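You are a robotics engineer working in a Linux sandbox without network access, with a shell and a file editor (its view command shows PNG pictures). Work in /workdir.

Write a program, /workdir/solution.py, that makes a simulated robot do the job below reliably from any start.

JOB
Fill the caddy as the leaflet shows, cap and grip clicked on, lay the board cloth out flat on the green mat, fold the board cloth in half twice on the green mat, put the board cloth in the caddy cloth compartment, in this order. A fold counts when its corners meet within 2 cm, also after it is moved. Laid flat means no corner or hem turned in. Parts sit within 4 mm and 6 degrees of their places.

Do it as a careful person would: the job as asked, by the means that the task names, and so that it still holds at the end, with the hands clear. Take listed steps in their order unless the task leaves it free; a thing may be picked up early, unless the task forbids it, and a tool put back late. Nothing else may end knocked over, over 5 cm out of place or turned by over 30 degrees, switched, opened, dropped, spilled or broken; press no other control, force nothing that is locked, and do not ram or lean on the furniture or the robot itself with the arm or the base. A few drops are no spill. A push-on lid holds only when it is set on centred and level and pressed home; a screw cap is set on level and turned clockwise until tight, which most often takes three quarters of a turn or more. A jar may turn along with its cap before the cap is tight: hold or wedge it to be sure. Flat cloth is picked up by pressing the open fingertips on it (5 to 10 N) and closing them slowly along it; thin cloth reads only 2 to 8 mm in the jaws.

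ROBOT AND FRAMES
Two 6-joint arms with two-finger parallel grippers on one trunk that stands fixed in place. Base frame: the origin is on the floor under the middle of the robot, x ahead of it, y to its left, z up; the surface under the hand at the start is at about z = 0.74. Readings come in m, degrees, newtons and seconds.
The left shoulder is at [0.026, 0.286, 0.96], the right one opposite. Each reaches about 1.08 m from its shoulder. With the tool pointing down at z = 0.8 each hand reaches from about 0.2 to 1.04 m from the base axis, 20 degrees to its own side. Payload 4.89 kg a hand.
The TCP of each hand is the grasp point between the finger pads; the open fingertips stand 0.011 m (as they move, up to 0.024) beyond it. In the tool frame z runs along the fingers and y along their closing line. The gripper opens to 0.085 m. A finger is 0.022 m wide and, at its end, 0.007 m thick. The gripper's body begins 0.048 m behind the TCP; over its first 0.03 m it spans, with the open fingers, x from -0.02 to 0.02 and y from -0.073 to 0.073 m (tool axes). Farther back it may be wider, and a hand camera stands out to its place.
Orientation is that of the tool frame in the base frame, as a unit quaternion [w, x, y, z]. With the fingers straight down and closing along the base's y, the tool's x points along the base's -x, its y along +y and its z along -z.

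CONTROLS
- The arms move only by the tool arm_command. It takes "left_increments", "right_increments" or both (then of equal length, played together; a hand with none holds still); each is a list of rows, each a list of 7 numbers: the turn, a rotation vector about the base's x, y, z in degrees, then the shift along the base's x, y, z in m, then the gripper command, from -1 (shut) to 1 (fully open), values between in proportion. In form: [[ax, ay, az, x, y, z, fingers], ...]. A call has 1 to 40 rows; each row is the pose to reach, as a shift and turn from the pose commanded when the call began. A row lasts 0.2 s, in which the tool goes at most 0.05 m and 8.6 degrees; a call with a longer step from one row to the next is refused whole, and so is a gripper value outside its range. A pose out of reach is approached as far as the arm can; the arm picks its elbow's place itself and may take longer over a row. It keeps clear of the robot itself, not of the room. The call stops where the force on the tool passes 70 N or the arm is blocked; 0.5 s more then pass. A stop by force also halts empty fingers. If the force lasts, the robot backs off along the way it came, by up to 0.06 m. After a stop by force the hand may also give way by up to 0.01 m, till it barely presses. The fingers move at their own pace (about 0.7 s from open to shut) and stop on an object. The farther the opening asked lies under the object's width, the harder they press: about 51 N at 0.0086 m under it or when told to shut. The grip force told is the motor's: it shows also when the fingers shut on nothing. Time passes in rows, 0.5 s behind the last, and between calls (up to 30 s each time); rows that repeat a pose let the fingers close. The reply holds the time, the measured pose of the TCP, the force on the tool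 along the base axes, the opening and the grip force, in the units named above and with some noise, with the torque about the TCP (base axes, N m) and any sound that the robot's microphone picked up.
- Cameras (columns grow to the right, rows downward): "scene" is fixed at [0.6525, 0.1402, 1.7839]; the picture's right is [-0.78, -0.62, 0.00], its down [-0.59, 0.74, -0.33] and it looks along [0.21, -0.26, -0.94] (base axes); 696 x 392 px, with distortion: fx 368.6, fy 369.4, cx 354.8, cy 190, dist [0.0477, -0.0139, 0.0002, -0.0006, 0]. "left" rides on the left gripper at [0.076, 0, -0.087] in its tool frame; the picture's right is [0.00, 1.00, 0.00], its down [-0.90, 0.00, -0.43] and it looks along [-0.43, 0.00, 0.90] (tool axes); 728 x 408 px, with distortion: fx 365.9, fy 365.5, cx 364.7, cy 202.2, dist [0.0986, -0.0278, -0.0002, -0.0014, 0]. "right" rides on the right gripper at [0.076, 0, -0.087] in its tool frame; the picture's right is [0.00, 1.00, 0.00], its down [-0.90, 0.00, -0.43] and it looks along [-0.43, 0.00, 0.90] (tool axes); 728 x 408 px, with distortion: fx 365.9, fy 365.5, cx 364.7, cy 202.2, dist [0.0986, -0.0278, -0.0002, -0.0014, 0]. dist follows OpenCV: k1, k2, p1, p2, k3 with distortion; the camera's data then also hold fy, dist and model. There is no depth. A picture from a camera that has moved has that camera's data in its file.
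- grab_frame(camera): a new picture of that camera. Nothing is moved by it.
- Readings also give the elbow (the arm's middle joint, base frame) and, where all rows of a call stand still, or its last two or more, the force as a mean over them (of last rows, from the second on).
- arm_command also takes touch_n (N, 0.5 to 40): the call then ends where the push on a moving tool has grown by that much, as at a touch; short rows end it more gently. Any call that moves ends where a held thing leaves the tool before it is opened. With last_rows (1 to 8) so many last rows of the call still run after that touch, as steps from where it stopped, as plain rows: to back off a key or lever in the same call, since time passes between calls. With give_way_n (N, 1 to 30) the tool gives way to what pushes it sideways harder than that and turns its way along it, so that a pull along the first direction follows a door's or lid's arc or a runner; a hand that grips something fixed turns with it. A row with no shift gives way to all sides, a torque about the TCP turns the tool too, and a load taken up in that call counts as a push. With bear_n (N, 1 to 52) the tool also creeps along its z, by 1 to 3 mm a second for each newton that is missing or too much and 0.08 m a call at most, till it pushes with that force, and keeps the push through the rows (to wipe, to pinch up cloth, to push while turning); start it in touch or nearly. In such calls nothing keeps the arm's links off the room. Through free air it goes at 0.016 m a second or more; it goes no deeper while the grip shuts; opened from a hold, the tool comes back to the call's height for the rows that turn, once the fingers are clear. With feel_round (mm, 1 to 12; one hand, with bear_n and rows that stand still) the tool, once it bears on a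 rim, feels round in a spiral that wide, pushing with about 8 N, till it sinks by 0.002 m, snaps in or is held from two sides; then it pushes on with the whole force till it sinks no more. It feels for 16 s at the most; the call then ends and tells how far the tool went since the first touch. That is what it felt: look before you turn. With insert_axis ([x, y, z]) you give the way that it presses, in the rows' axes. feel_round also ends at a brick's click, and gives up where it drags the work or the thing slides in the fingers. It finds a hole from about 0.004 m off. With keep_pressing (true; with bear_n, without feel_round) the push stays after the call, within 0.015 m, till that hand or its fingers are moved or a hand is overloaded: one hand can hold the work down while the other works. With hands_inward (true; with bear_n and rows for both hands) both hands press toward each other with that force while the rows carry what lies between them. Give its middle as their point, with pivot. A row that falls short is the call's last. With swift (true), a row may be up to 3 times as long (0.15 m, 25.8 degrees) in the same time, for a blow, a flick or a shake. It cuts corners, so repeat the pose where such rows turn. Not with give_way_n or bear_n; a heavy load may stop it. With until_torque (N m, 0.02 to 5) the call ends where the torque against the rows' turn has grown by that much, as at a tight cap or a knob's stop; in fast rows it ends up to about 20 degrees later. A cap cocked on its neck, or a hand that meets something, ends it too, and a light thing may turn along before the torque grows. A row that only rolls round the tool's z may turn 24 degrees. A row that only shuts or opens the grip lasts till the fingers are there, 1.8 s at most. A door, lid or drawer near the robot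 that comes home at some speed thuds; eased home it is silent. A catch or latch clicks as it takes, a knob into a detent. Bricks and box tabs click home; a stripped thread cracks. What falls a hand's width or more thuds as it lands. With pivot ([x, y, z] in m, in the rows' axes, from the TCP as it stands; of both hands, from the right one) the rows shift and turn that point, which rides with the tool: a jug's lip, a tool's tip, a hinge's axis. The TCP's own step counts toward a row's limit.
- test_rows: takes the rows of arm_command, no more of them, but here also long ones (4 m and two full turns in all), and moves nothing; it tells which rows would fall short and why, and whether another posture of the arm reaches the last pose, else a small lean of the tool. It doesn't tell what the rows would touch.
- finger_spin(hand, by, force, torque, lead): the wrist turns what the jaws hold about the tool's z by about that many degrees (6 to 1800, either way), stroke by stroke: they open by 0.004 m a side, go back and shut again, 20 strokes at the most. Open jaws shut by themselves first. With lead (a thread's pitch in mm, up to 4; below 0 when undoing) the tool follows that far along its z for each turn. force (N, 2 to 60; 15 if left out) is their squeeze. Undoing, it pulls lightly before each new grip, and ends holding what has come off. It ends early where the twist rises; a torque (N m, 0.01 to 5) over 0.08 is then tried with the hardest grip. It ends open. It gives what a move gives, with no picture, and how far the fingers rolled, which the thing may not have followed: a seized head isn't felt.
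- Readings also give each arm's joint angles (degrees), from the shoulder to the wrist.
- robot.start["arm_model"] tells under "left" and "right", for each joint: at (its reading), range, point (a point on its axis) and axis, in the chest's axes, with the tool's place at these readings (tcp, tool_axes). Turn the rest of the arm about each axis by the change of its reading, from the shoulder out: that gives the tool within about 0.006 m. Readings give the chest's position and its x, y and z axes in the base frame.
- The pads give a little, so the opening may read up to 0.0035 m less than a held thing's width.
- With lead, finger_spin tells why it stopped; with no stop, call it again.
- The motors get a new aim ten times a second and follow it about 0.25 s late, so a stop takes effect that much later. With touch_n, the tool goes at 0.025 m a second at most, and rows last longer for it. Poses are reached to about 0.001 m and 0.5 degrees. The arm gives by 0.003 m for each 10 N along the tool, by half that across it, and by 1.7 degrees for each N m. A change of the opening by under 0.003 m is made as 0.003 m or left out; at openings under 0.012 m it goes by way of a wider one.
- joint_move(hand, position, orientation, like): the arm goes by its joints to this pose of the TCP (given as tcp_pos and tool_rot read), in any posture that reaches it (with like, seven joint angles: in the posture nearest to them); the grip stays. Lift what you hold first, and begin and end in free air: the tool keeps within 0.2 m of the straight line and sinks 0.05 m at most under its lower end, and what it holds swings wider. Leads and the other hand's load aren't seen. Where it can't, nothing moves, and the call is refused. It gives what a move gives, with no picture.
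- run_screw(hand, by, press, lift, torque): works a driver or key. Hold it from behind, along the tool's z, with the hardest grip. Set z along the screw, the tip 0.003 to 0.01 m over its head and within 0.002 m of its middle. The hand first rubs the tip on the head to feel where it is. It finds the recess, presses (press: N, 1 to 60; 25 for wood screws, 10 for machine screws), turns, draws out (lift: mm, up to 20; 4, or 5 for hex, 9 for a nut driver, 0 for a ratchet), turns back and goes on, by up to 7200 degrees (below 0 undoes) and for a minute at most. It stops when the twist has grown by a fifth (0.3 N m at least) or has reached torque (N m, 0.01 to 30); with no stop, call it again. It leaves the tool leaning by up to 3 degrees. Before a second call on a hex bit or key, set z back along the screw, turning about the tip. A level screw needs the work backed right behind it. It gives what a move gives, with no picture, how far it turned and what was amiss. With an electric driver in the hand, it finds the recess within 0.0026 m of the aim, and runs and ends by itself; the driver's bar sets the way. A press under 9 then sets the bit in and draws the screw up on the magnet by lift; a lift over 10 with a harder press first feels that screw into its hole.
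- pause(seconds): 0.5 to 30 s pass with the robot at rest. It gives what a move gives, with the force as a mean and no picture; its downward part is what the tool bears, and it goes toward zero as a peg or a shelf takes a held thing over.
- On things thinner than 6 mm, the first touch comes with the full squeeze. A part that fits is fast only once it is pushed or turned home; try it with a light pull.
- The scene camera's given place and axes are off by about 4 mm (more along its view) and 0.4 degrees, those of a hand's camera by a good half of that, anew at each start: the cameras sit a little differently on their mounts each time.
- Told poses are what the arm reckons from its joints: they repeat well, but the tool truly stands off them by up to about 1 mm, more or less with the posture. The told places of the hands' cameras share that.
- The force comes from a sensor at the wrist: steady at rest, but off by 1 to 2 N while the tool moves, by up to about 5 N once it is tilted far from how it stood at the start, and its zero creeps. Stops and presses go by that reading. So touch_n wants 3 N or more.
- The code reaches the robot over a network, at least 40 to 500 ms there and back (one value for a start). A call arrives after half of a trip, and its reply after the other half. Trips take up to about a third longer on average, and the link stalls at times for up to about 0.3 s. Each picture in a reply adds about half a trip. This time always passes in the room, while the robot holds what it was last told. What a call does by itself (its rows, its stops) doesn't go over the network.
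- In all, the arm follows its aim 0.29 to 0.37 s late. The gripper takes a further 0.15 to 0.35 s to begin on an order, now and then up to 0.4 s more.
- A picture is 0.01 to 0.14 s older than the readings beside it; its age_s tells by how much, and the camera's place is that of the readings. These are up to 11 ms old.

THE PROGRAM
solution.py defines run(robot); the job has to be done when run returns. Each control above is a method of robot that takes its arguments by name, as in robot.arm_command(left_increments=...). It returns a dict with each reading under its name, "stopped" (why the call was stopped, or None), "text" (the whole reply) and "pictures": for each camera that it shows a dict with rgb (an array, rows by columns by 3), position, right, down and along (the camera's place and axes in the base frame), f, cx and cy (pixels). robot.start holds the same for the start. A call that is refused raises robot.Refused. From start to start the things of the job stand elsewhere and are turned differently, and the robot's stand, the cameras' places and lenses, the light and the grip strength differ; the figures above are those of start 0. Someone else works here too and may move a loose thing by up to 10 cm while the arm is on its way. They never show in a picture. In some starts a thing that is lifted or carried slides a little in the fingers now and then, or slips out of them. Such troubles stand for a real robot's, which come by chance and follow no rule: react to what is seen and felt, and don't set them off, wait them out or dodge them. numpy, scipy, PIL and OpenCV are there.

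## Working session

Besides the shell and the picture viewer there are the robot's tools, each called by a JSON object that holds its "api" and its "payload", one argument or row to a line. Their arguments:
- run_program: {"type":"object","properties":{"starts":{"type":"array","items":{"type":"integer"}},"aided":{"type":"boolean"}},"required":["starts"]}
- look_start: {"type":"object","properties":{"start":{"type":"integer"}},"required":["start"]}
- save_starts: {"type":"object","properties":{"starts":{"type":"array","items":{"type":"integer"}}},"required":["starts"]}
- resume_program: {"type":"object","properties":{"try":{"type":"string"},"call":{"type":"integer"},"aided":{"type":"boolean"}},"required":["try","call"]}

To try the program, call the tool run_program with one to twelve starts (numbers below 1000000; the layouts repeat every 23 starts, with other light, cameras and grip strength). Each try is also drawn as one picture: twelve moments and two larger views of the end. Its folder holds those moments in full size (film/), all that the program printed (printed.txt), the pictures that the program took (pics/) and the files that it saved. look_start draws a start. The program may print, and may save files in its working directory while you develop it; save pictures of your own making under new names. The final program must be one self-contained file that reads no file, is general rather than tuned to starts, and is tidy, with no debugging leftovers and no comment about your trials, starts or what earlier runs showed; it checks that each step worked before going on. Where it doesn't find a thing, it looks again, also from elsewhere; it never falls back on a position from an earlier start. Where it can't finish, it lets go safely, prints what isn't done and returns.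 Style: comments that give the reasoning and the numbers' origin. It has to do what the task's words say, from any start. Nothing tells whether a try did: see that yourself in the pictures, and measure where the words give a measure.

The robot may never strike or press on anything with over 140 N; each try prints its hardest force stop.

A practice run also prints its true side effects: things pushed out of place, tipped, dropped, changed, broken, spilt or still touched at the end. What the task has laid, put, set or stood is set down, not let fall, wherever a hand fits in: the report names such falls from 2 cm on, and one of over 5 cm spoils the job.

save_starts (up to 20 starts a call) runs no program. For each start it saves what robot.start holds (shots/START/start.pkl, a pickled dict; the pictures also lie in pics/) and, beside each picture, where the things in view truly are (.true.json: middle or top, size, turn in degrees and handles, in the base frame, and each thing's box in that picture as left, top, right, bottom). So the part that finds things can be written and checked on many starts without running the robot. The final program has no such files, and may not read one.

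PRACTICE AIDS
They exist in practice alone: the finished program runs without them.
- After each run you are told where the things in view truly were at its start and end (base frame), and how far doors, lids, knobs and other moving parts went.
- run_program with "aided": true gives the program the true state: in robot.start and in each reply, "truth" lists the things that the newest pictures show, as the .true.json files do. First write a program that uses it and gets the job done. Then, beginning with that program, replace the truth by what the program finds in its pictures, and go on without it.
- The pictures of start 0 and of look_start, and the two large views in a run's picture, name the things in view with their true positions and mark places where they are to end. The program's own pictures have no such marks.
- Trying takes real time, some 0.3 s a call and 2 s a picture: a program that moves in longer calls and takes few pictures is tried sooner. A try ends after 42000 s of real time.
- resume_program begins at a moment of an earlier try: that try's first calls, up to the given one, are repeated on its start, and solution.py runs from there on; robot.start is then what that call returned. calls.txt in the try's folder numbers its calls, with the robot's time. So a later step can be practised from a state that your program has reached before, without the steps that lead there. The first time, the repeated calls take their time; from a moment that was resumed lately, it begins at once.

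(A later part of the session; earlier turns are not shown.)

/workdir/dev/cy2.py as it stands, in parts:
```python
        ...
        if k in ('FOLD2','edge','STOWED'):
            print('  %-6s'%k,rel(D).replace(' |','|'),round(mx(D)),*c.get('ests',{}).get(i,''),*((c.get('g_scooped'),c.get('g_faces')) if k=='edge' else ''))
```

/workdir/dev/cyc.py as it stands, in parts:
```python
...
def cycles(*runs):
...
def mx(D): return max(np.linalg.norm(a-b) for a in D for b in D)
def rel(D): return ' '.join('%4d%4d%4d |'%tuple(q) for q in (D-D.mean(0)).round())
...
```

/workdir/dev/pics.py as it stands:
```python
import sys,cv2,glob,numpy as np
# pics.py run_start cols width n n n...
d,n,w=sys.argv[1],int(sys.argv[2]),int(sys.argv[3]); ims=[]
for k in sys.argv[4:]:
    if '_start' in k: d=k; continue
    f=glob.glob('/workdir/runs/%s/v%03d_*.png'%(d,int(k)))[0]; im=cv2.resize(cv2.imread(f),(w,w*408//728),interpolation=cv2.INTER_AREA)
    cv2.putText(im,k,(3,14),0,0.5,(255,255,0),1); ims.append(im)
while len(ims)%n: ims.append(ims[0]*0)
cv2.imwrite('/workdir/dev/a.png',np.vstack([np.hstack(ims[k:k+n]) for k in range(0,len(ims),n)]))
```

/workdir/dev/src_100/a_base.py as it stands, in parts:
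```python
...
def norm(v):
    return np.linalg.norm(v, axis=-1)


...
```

```bash
cd /workdir; grep -B4 "  faces" runs/100*/log.txt | grep -v "TRUE\|check\|audit\|^--" | cut -c10-200; grep -B1 -h "PICK slack" runs/100*/log.txt | grep seen | cut -c1-60
```

```text
start134/log.txt-   ! 990.8000 left hand out of reach, approached as far as the arm can: row 9 (row 9: joint 4 at its end (1 is at the shoulder); short by 0.009 m and 0.0 degrees)
start134/log.txt-  pic v110_left 1007.4000
start134/log.txt:  faces [0.0019, 0.0] [array([-0.24,  1.  , -1.55]), array([-0.78,  0.98, -1.3 ])]
start135/log.txt-   ! 875.6000 left hand out of reach, approached as far as the arm can: row 9 (row 9: joint 4 at its end (1 is at the shoulder); short by 0.01 m and 1.0 degrees)
start135/log.txt-  pic v095_left 898.4000
start135/log.txt:  faces [0.0, 0.0016] [array([-1.5 , -1.02,  0.6 ]), array([-3.4 , -1.79, -0.5 ])]
start137/log.txt-   ! 1591.8000 left hand out of reach, approached as far as the arm can: row 9 (row 9: joint 4 at its end (1 is at the shoulder); short by 0.007 m and 0.0 degrees)
start137/log.txt-  pic v147_left 1618.9000
start137/log.txt:  faces [0.0, 0.0008] [array([-2.6 ,  2.23,  2.06]), array([ 1.9 , -0.44,  0.27])]
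start140/log.txt-   ! 818.8000 left hand out of reach, approached as far as the arm can: row 9 (row 9: joint 4 at its end (1 is at the shoulder); short by 0.018 m and 0.0 degrees)
start140/log.txt-  pic v097_left 832.2000
start140/log.txt:  faces [0.0016, 0.0016] [array([ 0.7 , -0.5 ,  0.88]), array([ 0.56, -1.29,  0.33])]
start141/log.txt-   ! 664.8000 left hand out of reach, approached as far as the arm can: row 7 (row 7: the arm would meet the robot's body; short by 0.015 m and 2.0 degrees)
start141/log.txt-  pic v086_left 674.2000
start141/log.txt:  faces [0.0, 0.0] [array([2.11, 3.11, 3.16]), array([-1.14, -1.14, -2.18])]
start141/log.txt-   ! 1174.6000 left hand out of reach, approached as far as the arm can: row 7 (row 7: the arm would meet the robot's body; short by 0.016 m and 2.0 degrees)
start141/log.txt-  pic v124_left 1183.7000
start141/log.txt:  faces [0.0, 0.0] [array([2.22, 3.61, 3.73]), array([-0.61, -0.94, -1.59])]
start143/log.txt-  pic v095_right 789.5000
start143/log.txt-  pic v096_left 818.3000
start143/log.txt:  faces [0.0027, 0.0032] [array([ 1.1 ,  0.39, -1.95]), array([ 0.65, -1.8 , -2.51])]
start143/log.txt-  pic v144_right 1514.9000
start143/log.txt-  pic v145_left 1542.7000
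start143/log.txt:  faces [0.0032, 0.0032] [array([ 0.19, -0.2 , -1.69]), array([ 2.3 , -1.95, -2.  ])]
start144/log.txt-   ! 875.2000 left hand out of reach, approached as far as the arm can: row 9 (row 9: joint 4 at its end (1 is at the shoulder); short by 0.01 m and 0.0 degrees)
start144/log.txt-  pic v095_left 898.9000
start144/log.txt:  faces [0.0, 0.002] [array([ 0.96, -4.32, -1.29]), array([1.37, 3.12, 2.21])]
start144/log.txt-   ! 1512.5000 left hand out of reach, approached as far as the arm can: row 9 (row 9: joint 4 at its end (1 is at the shoulder); short by 0.01 m and 0.0 degrees)
start144/log.txt-  pic v136_left 1520.8000
start144/log.txt:  faces [0.0, 0.0] [array([ 0.56, -4.52, -1.2 ]), array([1.25, 2.47, 1.98])]
start145/log.txt-   ! 1439.1000 left hand out of reach, approached as far as the arm can: row 9 (row 9: joint 4 at its end (1 is at the shoulder); short by 0.019 m and 0.0 degrees)
start145/log.txt-  pic v133_left 1449.1000
start145/log.txt:  faces [0.0, 0.0019] [array([-3.79,  0.15,  1.21]), array([ 0.34,  1.32, -1.89])]
  seen area 0.0218 quad [[0.561, 0.096], [0.564, 0.237], [0.
  seen area 0.0230 quad [[0.566, 0.093], [0.566, 0.241], [0.
  seen area 0.0225 quad [[0.562, 0.084], [0.564, 0.233], [0.
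  seen area 0.0217 quad [[0.562, 0.092], [0.563, 0.235], [0.
  seen area 0.0217 quad [[0.56, 0.097], [0.565, 0.239], [0.7
  seen area 0.0229 quad [[0.559, 0.089], [0.571, 0.242], [0.
  seen area 0.0211 quad [[0.563, 0.194], [0.563, 0.336], [0.
  seen area 0.0213 quad [[0.564, 0.201], [0.562, 0.342], [0.
  seen area 0.0215 quad [[0.56, -0.004], [0.567, 0.135], [0.
  seen area 0.0218 quad [[0.559, -0.007], [0.563, 0.137], [0
  seen area 0.0211 quad [[0.571, 0.096], [0.562, 0.238], [0.
  seen area 0.0211 quad [[0.566, 0.094], [0.56, 0.237], [0.7
  seen area 0.0218 quad [[0.563, 0.097], [0.563, 0.243], [0.
```

```bash
cd /workdir/dev; python3 - <<'E'
from cyc import *
for c in cycles('093','100'):
    if 'scooped' in c and 'edge' in c:
        A=c['all']; i=[k for k,_ in A].index('scooped'); e=[D for k,D in A if k=='edge'][0]
        f=lambda D:' '.join('%3d,%3d'%tuple((D[k]-D[1:3].mean(0))[:2].round()) for k in (0,3))
        print(c['id'],c['t'],'|',f(A[i-1][1]),'|',f(A[i][1]),'|',f(e),c['g_scooped'],c['P'].get('inside'),c['P'].get('tilt'),c['pic_scooped'],sum(k=='scooped' for k,_ in A))
E
```

```text
093_109 575 |  -9,  2  -4,  2 |  -9,  2  -5,  2 |  -6,  4  -8,  4 [2.1, 2.9] 0.018 7 v092_left 1
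093_111 602 | -16,  5 -18,  5 | -18,  4 -16,  6 | -16, 10 -18,  8 [6.0, 4.4] 0.022 7 v091_left 1
093_111 1197 | -10,  4  -8,  0 | -13,  5 -11,  0 | -12,  6 -17,  2 [2.0, 2.7] 0.018 7 v133_left 1
093_112 826 | -16,  4  -4,  3 | -20,  5  -6,  5 | -16,  8 -16, 12 [2.3, 3.7] 0.018 7 v102_left 1
093_113 540 | -10, -2  -6,  0 | -10, -2  -6,  0 |  -9, -2  -7,  0 [8.5, 2.5] 0.018 7 v084_left 1
093_114 654 |  -7, -2  -5, -2 |  -9,  0  -7,  0 |  -4,  0  -7,  0 [6.0, 3.2] 0.022 7 v088_left 1
093_117 728 |  -2,  2   0,  8 |  -4,  2   2,  8 |   2,  2   2,  8 [4.3, 3.2] 0.018 7 v106_left 1
093_117 1495 | -18, -1  -3,  1 | -18, -2  -4,  4 | -16,-12  -2,  2 [2.3, 3.2] 0.018 7 v163_left 1
093_118 492 |  -9,  0  -6, -2 | -12,  2  -8, -2 | -10,  6 -12,  2 [2.0, 3.5] 0.018 2 v089_left 1
093_126 537 |  -8,-10  -6, -2 | -11,-12  -7,  2 | -10, -4 -12,  4 [3.2, 4.8] 0.022 2 v084_left 1
093_126 1369 |   2,  4   6,  8 |  -4,  6   8,  6 |  -1, 13  -5, 13 [4.3, 3.2] 0.022 7 v139_left 1
093_128 936 | -30,-15  -4,  2 | -32,-15  -6,  4 | -29,-10 -14, 12 [2.9, 2.9] 0.022 7 v116_left 1
100_134 716 |  -8,  3  -9, -1 | -12,  3 -12,  3 | -10,  8 -14,  5 [1.9, 3.2] None None v098_left 2
100_135 545 |  -6,  1  -2, -3 | -12,  5  -3, -3 |   8,  4 -26,  7 [1.9, 3.2] None None v080_left 2
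100_135 1215 |  -8, -2  -4, 14 |  -9, -2  -3, 15 |  -5, -4  -7, 16 [6.7, 4.3] None None v123_left 1
100_137 1382 |  -8,  0  -6, -4 |  -8,  0  -8, -4 |  -3, -1  -8, -3 [6.0, 4.0] None None v138_left 1
100_140 523 |  -6,  2  -6, -4 | -12,  2 -30,  6 | -10,  4 -30,  8 [3.8, 3.2] None None v082_left 1
100_140 1041 | -10,-16  -4,  6 | -10,-18 -20, 18 |  -6,-13 -28, 26 [5.1, 4.8] None None v124_left 1
100_141 475 |  -8,  4  -2, -4 | -10,  3  -2, -2 |  -2,  1  -2, -1 [6.4, 3.1] None None v080_left 1
100_141 943 |  -8,  5  -6, -4 | -15,  7 -23,  5 |  -5, -2 -14,  0 [2.8, 1.1] None None v115_left 1
100_143 517 |  -7, -2  -3, -2 |  -7, -2 -12,  6 |  -6,  0 -28, 10 [4.4, 4.8] None None v081_left 1
100_143 1248 | -24,-16  -2, -1 | -26,-16  -6,  0 | -12,  0 -12,  8 [2.0, 3.6] None None v139_left 4
100_144 672 | -22,-34   2,  7 | -24,-38   2,  8 |  -2, -6  -2,  2 [4.5, 2.0] None None v089_left 1
100_144 1310 |  -6,  0  -2,  0 |  -7,  0  -2,  1 |   1, -2   0,  0 [4.5, 2.5] None None v130_left 1
100_145 1188 | -23,-21  -8, -1 | -24,-20 -12,  0 | -20,-12 -14,  2 [2.2, 5.9] None None v121_left 1
```

```bash
cd /workdir/dev; python3 pics.py 100_start140 4 400 79 80 82 83 121 122 124 125 100_start141 112 113 115 116 100_start143 78 79 81 82 100_start144 127 128 130 131; grep -h "scooped \[" ../runs/100_start1{34,35,43}/log.txt | tr -d '\n'
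```

```text
  scooped [0.0, 0.0049]  scooped [0.0019, 0.0032]  scooped [0.0051, 0.0]  scooped [0.0041, 0.0]  scooped [0.0043, 0.0]  scooped [0.0051, 0.0]  scooped [0.0, 0.0032]  scooped [0.0019, 0.0032]  scooped [0.0067, 0.0043]  scooped [0.0044, 0.0048]  scooped [0.0024, 0.0]  scooped [0.0027, 0.0]  scooped [0.0027, 0.0]  scooped [0.002, 0.0036]
```

View /workdir/dev/a.png

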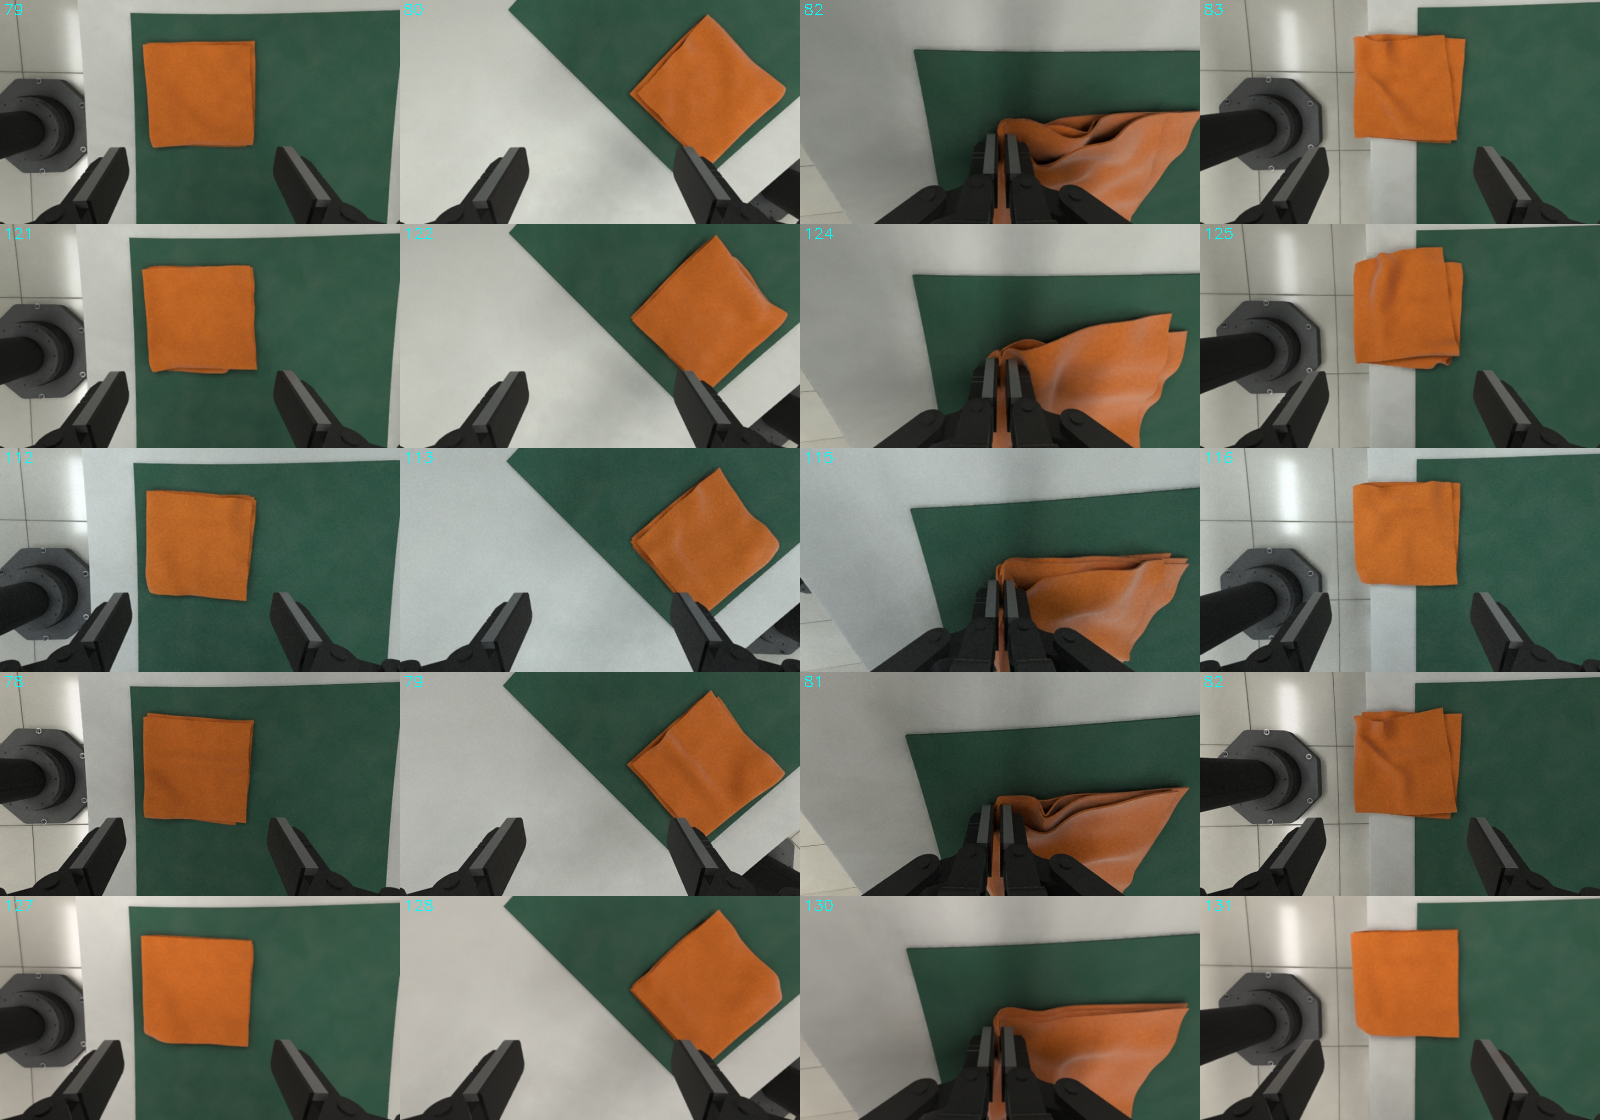

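```bash
cd /workdir/dev; python3 - <<'E'
from cyc import *
for c in cycles('100'):
    if 'FOLD2' in c:
        A=c['all']; e=[D for k,D in A if k=='FOLD2'][0]; f=c['fold1']; p=c['pinched']
        print(c['id'][4:],c['t'],(f[0]-f[1]).round(),(f[3]-f[2]).round(),'T',rel(c['turned']).replace(' |','|'),'L',rel(e).replace(' |','|'),round(mx(e)),c['pic_turned'][1:4], c['flat'][:,2].round()-742)
E
sed -n '/def fold_again/,/def /p' src_093/f_cloth.py | sed -n 12,30p
```

```text
132 1006 [0. 5. 1.] [-4.  5. 11.] T    1  14   4|    2  18   4|   -7  -8  -6|    4 -24  -2| L   -2  19  -7|    5  10 -10|    2 -12   4|   -6 -16  13| 41 097 [ 1.  1.  2. 11.]
134 716 [-2.  5.  0.] [ 5.  5. -1.] T  -10   9   2|  -10  10  -2|    9  -3  -5|   10 -15   6| L   -4   2  -2|    3   0  -2|    5  -2   0|   -5  -2   3| 10 091 [1. 1. 1. 1.]
134 1596 [-1.  3.  1.] [1. 3. 1.] T    6  13   4|   13  15   4|  -10  -8  -6|   -9 -21  -2| L   -3  16  -1|    4  14   2|    3 -13  -1|   -5 -17   1| 33 148 [1. 4. 6. 1.]
135 545 [-2. -1.  2.] [ 0. -3.  4.] T  -12   6  -1|    4   8   0|   -3  -1  -4|   12 -12   5| L   -4   2  -3|    2   6   0|    3  -4   0|    0  -2   4| 10 073 [1. 7. 2. 3.]
135 1215 [ 5. -4. -1.] [-2. -6.  6.] T   -6  -3  -2|   -3   0  -7|   -4   2   1|   13   0   9| L   -5  -4  -2|    3 -10  -2|    3   4  -2|   -1  10   6| 22 118 [ 1.  1. 14.  4.]
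137 910 [ 4. -4.  0.] [-1. -5.  0.] T   -6   2   2|    7   7   0|   -1  -4  -6|    1  -5   2| L  -12   7   1|    4   5   2|    6  -8  -2|    2  -4   0| 23 100 [1. 1. 4. 1.]
137 1382 [-5.  5.  1.] [2. 4. 1.] T  -12  11   0|    3  -1  -2|    6   3   0|    2 -12   2| L   -4   2  -3|    2  -2   0|    5   4   2|   -3  -4   2| 11 133 [1. 8. 1. 1.]
140 523 [-2.  5.  0.] [-1.  5.  3.] T   -4   1  -1|   -4   2  -5|    4   6   0|    4  -9   5| L   -4   2  -3|    2  -4  -3|    4   4   0|   -2  -4   5| 11 077 [1. 1. 1. 2.]
140 1041 [ 7. -4.  3.] [-2. -6.  0.] T  -18   4   1|    0   6  -3|    4  -3  -2|   14  -7   4| L   -6 -14   0|    4  -2   0|    3   6   0|   -1   8   2| 23 119 [2. 1. 1. 1.]
140 1537 [ 6. -4.  2.] [-2. -5.  0.] T   62  59  42|  -76 -27 -44|  -62 -79 -44|   76  48  46| L   16  90   0|  -19 -58   0|  -14-116   0|   16  84   2| 208 160 [1. 3. 6. 1.]
141 475 [0. 1. 2.] [-1. -2.  1.] T   -4   3   1|    0  -1  -4|    4   2   0|    1  -5   2| L   -5   4  -2|    1   0   0|    4   1   0|    1  -4   2| 11 075 [1. 1. 1. 1.]
141 943 [-1.  3.  1.] [ 3.  8. -1.] T   -4   2   0|    3   6   1|    2   1  -3|    0  -8   3| L   -5   5  -2|    2   2  -2|    5  -2   0|   -2  -4   4| 12 110 [ 1. 10.  1.  1.]
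143 517 [0. 4. 1.] [3. 2. 3.] T  -13   4  -3|    1   2  -2|   10   2   2|    3  -6   3| L   -4  -1  -3|    2  -3  -2|    4   4   1|    0  -1   5| 10 076 [1. 1. 1. 4.]
143 1248 [ 2. -3.  1.] [-3. -4.  0.] T  -14   2   0|    3   9   1|    5  -1  -3|    6 -10   3| L  -18 -12  -1|    6   6  -1|    7   2   0|    4   3   3| 30 128 [1. 3. 3. 1.]
144 672 [-1.  3.  2.] [0. 3. 2.] T  -32   2  -2|    1   6  -2|    2   2  -2|   28 -10   6| L  -16 -27  -4|    4   6  -4|    6   8  -4|    6  14  13| 50 084 [2. 1. 2. 1.]
144 1310 [-2.  3.  1.] [ 2. -1.  2.] T   -7  14   4|    9   0  -2|   -4  -6  -4|    2  -8   2| L   -4   0  -2|    1   2   0|    3  -3   0|    0   0   2| 8 125 [1. 1. 2. 1.]
145 483 [-3. -4.  2.] [ 0. -2.  2.] T  -22  -3  -5|   -6  14   1|   -4   6  -2|   32 -16   6| L   -6 -14  -2|    2   8  -2|    4   5   0|    2   2   4| 23 073 [2. 1. 8. 2.]
145 1188 [  1. -15.  20.] [-5. -5. 11.] T  -33   2   4|    7   8  -4|    6   2  -5|   20 -10   4| L  -15 -16  -4|    8   4  -4|    8   6  -3|    0   4  12| 32 116 [14.  2.  5.  9.]
        self.truth('pinched', LEFT)  #DBG
        ends = {hand: self.fingertips(hand) for hand in HANDS}
        middle, back = (ends[LEFT] + ends[RIGHT]) / 2, rz(-bearing(out))
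        close = 0.002
        pair = Pair({hand: (back @ (ends[hand] - middle) + [SIDE[hand] * close / 2, 0, 0], ry(-SIDE[hand] * 80 * max(close, 0)) @ back @ arms.rot(hand)) for hand in HANDS})
        # As far right as the mat and the caddy allow, since the right arm has the longer way.
        y = np.clip(self.eyes.things['caddy'].p[1] + 0.33, self.y - 0.07, self.y + 0.07)
        self.carry(pair.ways([(*middle[:2], 0.9, 0, bearing(out))]), step=0.02, hold=2)
        self.carry(pair.ways([(*(middle[:2] + t * ([0.88, y] - middle[:2])), 0.9, 15 * t, 90 * t)
                              for t in np.linspace(0, 1, 7)[1:]]), hold=2)
        self.truth('turned', 'scene')  #DBG
        self.carry(pair.ways([(x, y, z, tilt, 90) for x, z, tilt in [
            (0.9, 0.875, 20), (0.885, 0.865, 20), (0.84, 0.856, 20), (0.79, 0.82, 30), (0.745, 0.777, 40),
            (0.715, 0.76, 45)]]), step=0.015, hold=1)
        self.truth('laid', 'scene')  #DBG
        self.let_go(0.025, {hand: 0.04 * unit([-1, 0, 1]) for hand in HANDS})
        top, shift = self.inspect([0.77, y], MAT_Z, 'FOLD2')
        if shift is not None and norm(shift) > 0.02:
            raise Spoilt
```

```bash
cd /workdir/dev; python3 - <<'E'
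from cyc import *
for c in cycles('085','086','089','091','093'):
    if 'FOLD2' in c and 'turned' in c:
        A=c['all']; e=[D for k,D in A if k=='FOLD2'][0]; f=c['fold1']; t=c['turned']
        f1=max(np.linalg.norm(f[0]-f[1]),np.linalg.norm(f[2]-f[3]))
        if f1<13: print(c['id'],'%4d %2d'%(c['t'],f1),'T',(t-t.mean(0))[:,0].round().astype(int),round(t[:,0].mean()-880),'L',rel(e).replace(' |','|'),round(mx(e)),round(mx(c['edge'])) if 'edge' in c else '')
E
```

```text
085_46  600  3 T [  9 -30 -28  48] -36 L   15  54   0|  -18 -80   0|  -12 -28   0|   16  54   2| 139 
085_49  608  3 T [ 39 -38 -35  34] -36 L   17  58   0|  -14 -52   1|  -15 -64   0|   12  60   0| 127 
085_55 1421  6 T [-22  -6  12  16] 8 L   -2  -3  -3|    0   3  -3|    0   8  -1|    2  -8   6| 18 
085_58  517  9 T [-36  -6  20  22] 4 L   -2  -8  -2|    1   4  -2|    0   9   0|    1  -6   4| 17 
086_71  826 10 T [-20  -9   1  27] -5 L   -2 -12  -1|   -4  -9   0|    4  12  -1|    2  10   1| 25 29
086_72  558  5 T [-14  -2  -1  17] 9 L   -4  -1  -3|    4   3  -1|    0  -1   0|    0  -2   4| 8 25
086_72 1019 11 T [-30  -4   6  28] 2 L    1 -11  -3|    4  -5  -3|   -1  11  -2|   -3   5   7| 22 21
086_74  692  9 T [-20 -12   5  27] -5 L   -2  -6  -2|   -4   8  -2|    4   5   0|    2  -6   4| 16 
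086_76  552  3 T [-22  -2  10  15] 12 L   -2  -8  -2|    4   0  -1|    0   6   0|   -3   2   4| 14 47
086_76 3184 11 T [-27  -7   9  24] 2 L   -1  -6  -5|    3   8  -1|    1   4   2|   -3  -4   4| 15 
086_77  557 11 T [-24  -6  12  18] 8 L    0 -12  -4|    2   2  -4|    1  16  -3|   -3  -6  11| 28 33
086_78 2632  9 T [-11 -10   1  20] 3 L  -11   7  -6|    2   6  -7|    3   2   5|    6 -16   7| 31 
086_79  588  5 T [-14  -4   8  10] 4 L   -2   1  -4|   -2   9  -2|    6  12   0|   -2 -23   6| 36 
086_79  957  5 T [-7  0  5  3] 11 L   -3   6  -4|    3   6  -1|   -1   0   4|    1 -12   0| 19 18
086_80  546  5 T [-14  -2   9   8] 9 L   -6   1  -2|    1  -2  -2|    1   8   0|    4  -8   2| 16 17
086_80 1190  9 T [-9 -2  4  8] 6 L    1 -10  -5|    3   6  -5|    0   4   1|   -3   1   8| 17 27
086_80 1747  8 T [-22  -2   8  15] 5 L   -4  -1  -2|   -1   1  -1|    3   6   0|    3  -7   3| 13 10
086_80 2416  6 T [-12 -12  11  14] 7 L   -4   3  -2|    3  -4  -2|    2   1   0|   -1   1   4| 10 8
086_80 3048 11 T [-12 -12   8  16] 2 L    0  -8  -7|    2   8  -4|    1   2   4|   -2  -2   6| 15 
086_81  524  7 T [-31  -6  11  25] 7 L   -1 -11  -2|    0   4  -2|    0  10  -1|    2  -3   6| 21 16
086_81 1824  6 T [-23 -10  18  14] 5 L   -2 -10  -2|    2   3  -2|    3  11   2|   -2  -4   4| 22 21
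086_81 2303  7 T [-38   0  14  24] 10 L   -4   2  -8|    1   2  -2|    4   2   0|    0  -5   9| 19 16
086_81 3130  5 T [-7 -4  0 11] 8 L  -10   4   0|    6   2  -2|    6  -5   0|   -3   0   3| 18 18
086_82  573  9 T [-35  -9  17  26] 3 L   -3   0  -4|    1   0  -3|    1   3  -1|    1  -3   7| 12 11
086_89 1891  4 T [-6  0  0  6] 7 L   -3  -4  -3|    2   8  -1|    1   2   1|    0  -6   4| 15 
091_100  631  8 T [-14  -8   0  22] 11 L   -6  -2  -4|    4   0  -3|    4   2   0|    0   0   7| 13 
091_101  703  7 T [-40   1  15  23] 9 L   -2  -6  -1|    0   6  -1|   -4   2   1|    6  -2   1| 13 
091_101 1524  3 T [-24   2   2  20] 0 L  -21  -9  -1|    9  -3   1|   11   3   0|    2   8   0| 34 
091_102 1709 11 T [-33  -7  11  28] -4 L  -31 -28  -1|   16   7  -1|   17   7   3|   -1  15   0| 60 
091_104 1095 10 T [-14  -4   7  11] -2 L   -6   0  -2|    2  -2  -2|    4  -1   0|    0   2   4| 10 
091_105  516  8 T [-51   2  17  31] -7 L  -26 -72   0|   15  13   0|   13  22   0|   -3  36   2| 110 
091_105 1078  7 T [-20 -28   0  48] 20 L   -5   2  -2|    9  -4  -2|   10  -1   2|  -15   3   2| 25 
091_105 1685  6 T [-17  -4  -4  24] 7 L   -3   0  -6|    4  -4  -2|    6   2   0|   -8   0   6| 15 
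091_90  539  4 T [-6 -4  2  8] 8 L   -7   2  -4|    2   2  -1|    5  -2   1|   -1  -2   4| 14 
091_90 1078  4 T [-29 -12  14  26] -4 L   -8  -1  -5|    0   6  -2|    8  -6   3|    0   1   5| 19 
091_91  629  7 T [-16  -1   8   8] 8 L    0  -5  -2|    6  -3   0|    8   4   0|  -15   4   2| 23 
091_91 1437  8 T [-30   6  10  16] -10 L   -6  -7  -1|    8  -9  -1|   10   8   2|  -14   8  -1| 28 
091_94  701  4 T [-9 -4  2 10] 0 L   -4   4  -6|    2   3  -6|    4  -6   5|   -2  -1   6| 17 
091_94 1202  7 T [-10   0   2   8] 0 L   -6   0  -2|    2  -2  -2|    4   2   0|   -2   2   4| 10 
091_95  485  3 T [-38  10  14  14] -8 L   -6  -1  -2|   10  -4  -2|   10   3   1|  -12   2   3| 23 
091_95  926  4 T [-6 -6 -3 16] 1 L   -6  -1  -2|    4  -5  -2|    5   6  -1|   -2   1   4| 13 
091_97 1102 10 T [ -6 -10  -6  23] 0 L  -24  -1  -4|   11  -1  -4|   11   0  -2|    2   3  10| 35 
091_98  690  4 T [-10  -8   6  12] 4 L  -10   4  -2|    6  -2  -2|    4   0   0|    1  -2   3| 17 
091_99  449  5 T [-12  -1   1  13] 5 L   -8   0  -2|    4   2  -2|    4  -2  -1|    0  -2   6| 12 
091_99  982  4 T [-5 -2  0  7] 5 L   -7   0  -2|    3   0  -2|    4   2   0|   -1  -2   5| 12 
093_108  753  9 T [-9 -4  1 12] 9 L  -16  -6  -3|    8   4  -2|    6   2   0|    2   2   6| 26 
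093_108 1152  7 T [-17 -15   4  27] 14 L   -6   0  -8|    4   3  -4|    3  -3   6|   -2   1   6| 17 
093_109  575  7 T [-23   4   6  14] 1 L   -6   1  -3|    2  -2   0|    4  -1   2|   -1   1   2| 11 10
093_109 1132  5 T [-13  -9   6  15] 8 L   -4   0  -4|    0  -1  -3|    6  -1   0|   -2   2   7| 12 
093_111  602  5 T [-6 -9  7  8] -1 L   -8   2  -1|    8  -4  -1|    9  -2   0|   -9   2   2| 19 20
093_112  826  7 T [-18  -4  -2  22] 2 L  -12   2  -2|    6  -2  -2|    4  -2   0|    2   1   4| 17 21
093_113  540  3 T [-6 -2  3  6] 7 L   -6  -1  -2|    3   0  -2|    5   1   0|   -2   0   4| 11 10
093_114  654  7 T [-21   5   6   9] -4 L   -4  -1  -2|    2   0  -1|    4   1   1|   -2  -1   3| 9 8
093_118  492  4 T [-3 -1  0  5] 6 L   -5   0  -1|    4  -2  -1|    4   2   0|   -2  -2   3| 9 14
093_118 1116  4 T [-5 -2 -1  8] -1 L   -5   0  -2|    2   2   0|    5  -2   1|   -1   0   2| 11 
093_126  537  4 T [-10  -7   7   9] 13 L   -4  -8  -2|    4  -2  -2|    2   8   0|   -2   2   4| 17 16
093_128  936 12 T [-30   5   3  23] 5 L  -22 -12  -2|   10  -2  -2|    7   8  -2|    4   5   8| 35 31
```

```bash
cd /workdir/dev; ls -d src_*; sed -n '/def bare_lower_hem/,/def inspect\|# ---- stowing/p' src_086/f_cloth.py | grep -v "#DBG"; echo ======; sed -n '/def fold_again/,/def /p' src_091/f_cloth.py | grep -v "#DBG" | tail -22
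```

```text
src_076
src_077
src_079
src_080
src_085
src_089
src_091
src_093
src_100
======
        # The right hand comes in low, because its wrist would meet the left one on the way down.
        arms.travel(RIGHT, hovering(crease - 0.05 * out - [0, 0.1], R, 0.036), hovering(crease - 0.02 * out, R, 0.036, 0.05))
        self.touch({RIGHT: (crease + pick('crease', 0.0135, 0.016, 0.021) * out, R)}, 0.036, over=0.02, distance=0.035)
        self.pinch([RIGHT])
        ends = {hand: self.fingertips(hand) for hand in HANDS}
        middle, back = (ends[LEFT] + ends[RIGHT]) / 2, rz(-bearing(out))
        close = 0.002
        pair = Pair({hand: (back @ (ends[hand] - middle) + [SIDE[hand] * close / 2, 0, 0], ry(-SIDE[hand] * 80 * max(close, 0)) @ back @ arms.rot(hand)) for hand in HANDS})
        # As far right as the mat and the caddy allow, since the right arm has the longer way.
        y = np.clip(self.eyes.things['caddy'].p[1] + 0.33, self.y - 0.07, self.y + 0.07)
        self.carry(pair.ways([(*middle[:2], 0.9, 0, bearing(out))]), step=0.02, hold=2)
        self.carry(pair.ways([(*(middle[:2] + t * ([0.88, y] - middle[:2])), 0.9, 15 * t, 90 * t)
                              for t in np.linspace(0, 1, 7)[1:]]), hold=2)
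        self.carry(pair.ways([(x, y, z, tilt, 90) for x, z, tilt in [
            (0.9, 0.875, 20), (0.885, 0.865, 20), (0.84, 0.856, 20), (0.79, 0.82, 30), (0.745, 0.777, 40),
            (0.715, 0.76, 45)]]), step=0.015, hold=1)
        self.let_go(0.025, {hand: 0.04 * unit([-1, 0, 1]) for hand in HANDS})
        top, shift = self.inspect([0.77, y], MAT_Z, 'FOLD2')
        if shift is not None and norm(shift) > 0.02:
            raise Spoilt

    def inspect(self, target, floor, tag):sed: can't read src_086/f_cloth.py: No such file or directory
```

```bash
cd /workdir/dev; ls ../runs/086_start80 | grep -v "^[vt][0-9]" | head; sed -n '/def bare_lower_hem/,/# ---- stowing/p' src_085/f_cloth.py | grep -v "dbg(" | head -90; echo =====; sed -n '/def fold_again/,/def /p' src_089/f_cloth.py | tail -22
```

```text
calls.txt
eyes.pkl
film
film.png
log.txt
pics
printed.txt
solution.py
=====
        self.pinch([RIGHT])
        self.truth('pinched', LEFT)  #DBG
        ends = {hand: self.fingertips(hand) for hand in HANDS}
        middle, back = (ends[LEFT] + ends[RIGHT]) / 2, rz(-bearing(out))
        close = 0.002
        pair = Pair({hand: (back @ (ends[hand] - middle) + [SIDE[hand] * close / 2, 0, 0], ry(-SIDE[hand] * 80 * max(close, 0)) @ back @ arms.rot(hand)) for hand in HANDS})
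        # As far right as the mat and the caddy allow, since the right arm has the longer way.
        y = np.clip(self.eyes.things['caddy'].p[1] + 0.33, self.y - 0.07, self.y + 0.07)
        self.carry(pair.ways([(*middle[:2], 0.9, 0, bearing(out))]), step=0.02, hold=2)
        self.carry(pair.ways([(*(middle[:2] + t * ([0.88, y] - middle[:2])), 0.9, 15 * t, 90 * t)
                              for t in np.linspace(0, 1, 7)[1:]]), hold=2)
        self.truth('turned', 'scene')  #DBG
        self.carry(pair.ways([(x, y, z, tilt, 90) for x, z, tilt in [
            (0.9, 0.875, 20), (0.885, 0.865, 20), (0.84, 0.856, 20), (0.79, 0.82, 30), (0.745, 0.777, 40),
            (0.715, 0.76, 45)]]), step=0.015, hold=1)
        self.truth('laid', 'scene')  #DBG
        self.let_go(0.025, {hand: 0.04 * unit([-1, 0, 1]) for hand in HANDS})
        top, shift = self.inspect([0.77, y], MAT_Z, 'FOLD2')
        if shift is not None and norm(shift) > 0.02:
            raise Spoilt

    def inspect(self, target, floor, tag):
```

```bash
cd /workdir; sed -n '/def fold_again/,/def /p' runs/086_start80/solution.py | grep -v "dbg("; grep "TRUE FOLD2\|TRUE fold2\|TRUE turned" runs/086_start80/log.txt | head -4 | cut -c1-150
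```

```text
    def fold_again(self):
        """Lift it by both ends of its short middle line, turn it, and lay it down."""
        arms, quad = self.arms, self.seen.quad
        middle, out = quad.mean(0), unit(quad[2:].mean(0) - quad[:2].mean(0))
        crease, R = self.seen.crossing(middle, -out), tool(bearing(out), 25)
        self.pinch_lower_hem(self.seen.crossing(middle, out), out)
        arms.gap[RIGHT] = 0.036
        # The right hand comes in low, because its wrist would meet the left one on the way down.
        arms.travel(RIGHT, hovering(crease - 0.05 * out - [0, 0.1], R, 0.036), hovering(crease - 0.02 * out, R, 0.036, 0.05))
        self.touch({RIGHT: (crease + 0.021 * out, R)}, 0.036, over=0.02, distance=0.035)
        self.pinch([RIGHT])
        self.truth('pinched', LEFT)  #DBG
        ends = {hand: self.fingertips(hand) for hand in HANDS}
        middle, back = (ends[LEFT] + ends[RIGHT]) / 2, rz(-bearing(out))
        close = pick('close', -0.004, 0.0, 0.005, 0.01)
        pair = Pair({hand: (back @ (ends[hand] - middle) + [SIDE[hand] * close / 2, 0, 0], ry(-SIDE[hand] * 80 * max(close, 0)) @ back @ arms.rot(hand)) for hand in HANDS})
        # As far right as the mat and the caddy allow, since the right arm has the longer way.
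        y = np.clip(self.eyes.things['caddy'].p[1] + 0.33, self.y - 0.07, self.y + 0.07)
        self.carry(pair.ways([(*middle[:2], 0.9, 0, bearing(out))]), step=0.02, hold=2)
        self.carry(pair.ways([(*(middle[:2] + t * ([0.88, y] - middle[:2])), 0.9, 15 * t, 90 * t)
                              for t in np.linspace(0, 1, 7)[1:]]), hold=2)
        self.truth('turned', 'scene')  #DBG
        self.carry(pair.ways([(x, y, z, tilt, 90) for x, z, tilt in [
            (0.9, 0.875, 20), (0.885, 0.865, 20), (0.84, 0.856, 20), (0.79, 0.82, 30), (0.745, 0.777, 40),
            (0.715, 0.76, 45)]]), step=0.015, hold=1)
        self.truth('laid', 'scene')  #DBG
        self.let_go(0.025, {hand: 0.04 * unit([-1, 0, 1]) for hand in HANDS})
        top, shift = self.inspect([0.77, y], MAT_Z, 'FOLD2')
        if shift is not None and norm(shift) > 0.02:
            raise Spoilt

    def inspect(self, target, floor, tag):
TRUE turned 618 [[0.898, 0.107, 0.769], [0.887, 0.099, 0.766], [0.875, 0.086, 0.766], [0.897, 0.086, 0.767]] open 0.1000 top 0.9150 pairs [14, 16, 18,
TRUE FOLD2 636 [[0.848, 0.105, 0.745], [0.848, 0.095, 0.743], [0.841, 0.098, 0.743], [0.851, 0.089, 0.747]] open 0.2700 top 0.7630 pairs [8, 8, 10, 10
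TRUE turned 1269 [[0.884, 0.099, 0.765], [0.89, 0.093, 0.767], [0.894, 0.091, 0.771], [0.877, 0.082, 0.765]] open 0.0900 top 0.9150 pairs [6, 9, 14, 1
TRUE FOLD2 1288 [[0.85, 0.101, 0.745], [0.847, 0.099, 0.751], [0.844, 0.096, 0.758], [0.848, 0.085, 0.745]] open 0.2600 top 0.7630 pairs [7, 8, 15, 15
```

```bash
cd /workdir; tail -32 runs/100_start131/log.txt | grep -v "  pic" | cut -c1-170; echo; awk '/^take bottle/,0' runs/100_start136/log.txt | cut -c1-170; python3 dev/pics.py 100_start136 3 520 27 28 29 30 31 32
```

```text
    audit green pen err [-0.3  0.6 -0. ] tilt 0  
  check green pen match 1.00 views 1.00 [ 0.  -0.2 -0. ] 10.0
    audit green pen err [-0.3  0.4 -0. ] tilt 0  
  at [-0.0008 -0.0004 -0.0001] [ 0.3  1.3 -0.4]
  held 0.0160 43.1000 [ 0.01  1.2  -0.44] [-0.0008 -0.0005 -0.0001]
put green pen [ 0.8533 -0.1939  0.866 ] roll 13 [0.     0.     0.1497]
   ! 379.9000 heard: thud
   ! 379.9000 stopped in row 7 (right hand): the held thing left the tool; the commanded pose is now the measured one
SLIPPED green pen 379.9000 [ 0.8542 -0.1948  1.0157]
  search green pen ['0.96/2.4', '0.76/1.6', '0.66/2.0', '0.33/3.0'] [ 0.9417 -0.2998  0.7481] 0.0005
  search green pen ['1.00/4.4', '1.00/4.4', '1.00/4.2', '1.00/4.4'] [ 0.9416 -0.2988  0.7465] 0.3139
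  round [[0.75, 0.63, 0.41, 0.84, 0.22], [0.44, 0.48, 0.48, 0.46, 0.3]]
    audit green pen err [-0.3  1.8 -0.5] tilt 72  
   found green pen [ 0.9416 -0.2988  0.7465] 0.3139
take green pen [ 0.9416 -0.2988  0.7465] lean 18 roll 121 [-0.015  -0.03    0.1538] 0.0151 False
  check green pen match 1.00 views 1.00 [-0.5  0.2 -0. ] -0.1
    audit green pen err [-0.7  2.  -0.5] tilt 72  
  check green pen match 1.00 views 0.85 [-0.4  0.5 -0. ] -0.1
    audit green pen err [-1.   2.6 -0.5] tilt 72  
  at [ 0.0003  0.0004 -0.0003] [-1.  -1.1 -1.4]
  held 0.0151 31.6000 [-1.14 -0.8  -1.55] [ 0.0002  0.0005 -0.0002]

take bottle [ 1.0424 -0.1705  0.7392] lean 32 roll -8 [-0.06    0.      0.1738] 0.0119 True
  pic v023_right 138.6000
  check bottle match 0.96 views 0.62 [ 1.   0.3 -0. ] -0.3
    audit bottle err [ 2.6  1.8 -1. ] tilt 0  BAD
  pic v024_right 140.8000
  check bottle match 0.95 views 0.98 [ 1.4 -0.9  0. ] -5.5
    audit bottle err [ 3.6  1.2 -1. ] tilt 0  BAD
  at [ 0.0003 -0.0003  0.0003] [ 0.6 -0.3  0.1]
  held 0.0400 27.2000 [ 0.5  -0.51  1.02] [ 0.0002 -0.0004  0.0008]
put bottle [ 0.8766 -0.2431  0.8228] roll -10 [0.    0.    0.167]
  pic v025_right 150.6000
  load bottle match 0.00 views 0.00 [0. 0. 0.]
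    inhand bottle err [ 3.4  0.2 -0.6] tilt 3  BAD
  check caddy match 1.00 views 3.93 [1.2 0.8 0. ] -0.2
    audit caddy err [2.1 2.1 0.6] tilt 1 yaw -0.5 
  pic v026_right 153.2000
  check caddy match 0.98 views 2.98 [-0.6 -0.7  0. ] -0.1
    audit caddy err [1.5 1.4 0.6] tilt 1 yaw -0.7 
  touch bottle [ 0.0007 -0.0011  0.0286] [ 1.8 -2.   0.8]
   ! 173.8000 the right tool went since the first touch: [0.0011, 0.0, -0.0016]
  felt bottle 3 [ 0.0012 -0.0002  0.0275] [ 1.44 -1.27  6.73] 0.0387
   ! 191.7000 the right tool went since the first touch: [0.0022, -0.0038, -0.0198]
   ! 191.7000 stopped in row 3 (right hand): it sank and bears again, or is held from two sides; the commanded pose is now the measured one
  felt bottle 7 [ 0.0033 -0.0038  0.0077] [ 1.65 -1.34  6.34] 0.0387
  pic v027_right 196.8000
  check bottle match 0.27 views 0.22 [ 0.1 -2.5  0. ] 2.6
NOT IN PLACE bottle
  pic v028_right 201.0000
  pic v029_right 204.8000
  pic v030_right 208.6000
  search bottle ['0.96/1.4', '0.95/1.7'] [ 0.8724 -0.2501  0.74  ] 1.0000
    audit bottle err [ 0.4 -0.1 -5. ] tilt 1  BAD
   found bottle [ 0.8724 -0.2501  0.74  ] 1.0000Traceback (most recent call last):
  File "/workdir/dev/pics.py", line 6, in <module>
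    f=glob.glob('/workdir/runs/%s/v%03d_*.png'%(d,int(k)))[0]; im=cv2.resize(cv2.imread(f),(w,w*408//728),interpolation=cv2.INTER_AREA)
      ~~~~~~~~~~~~~~~~~~~~~~~~~~~~~~~~~~~~~~~~~~~~~~~~~~~~^^^
IndexError: list index out of range
```

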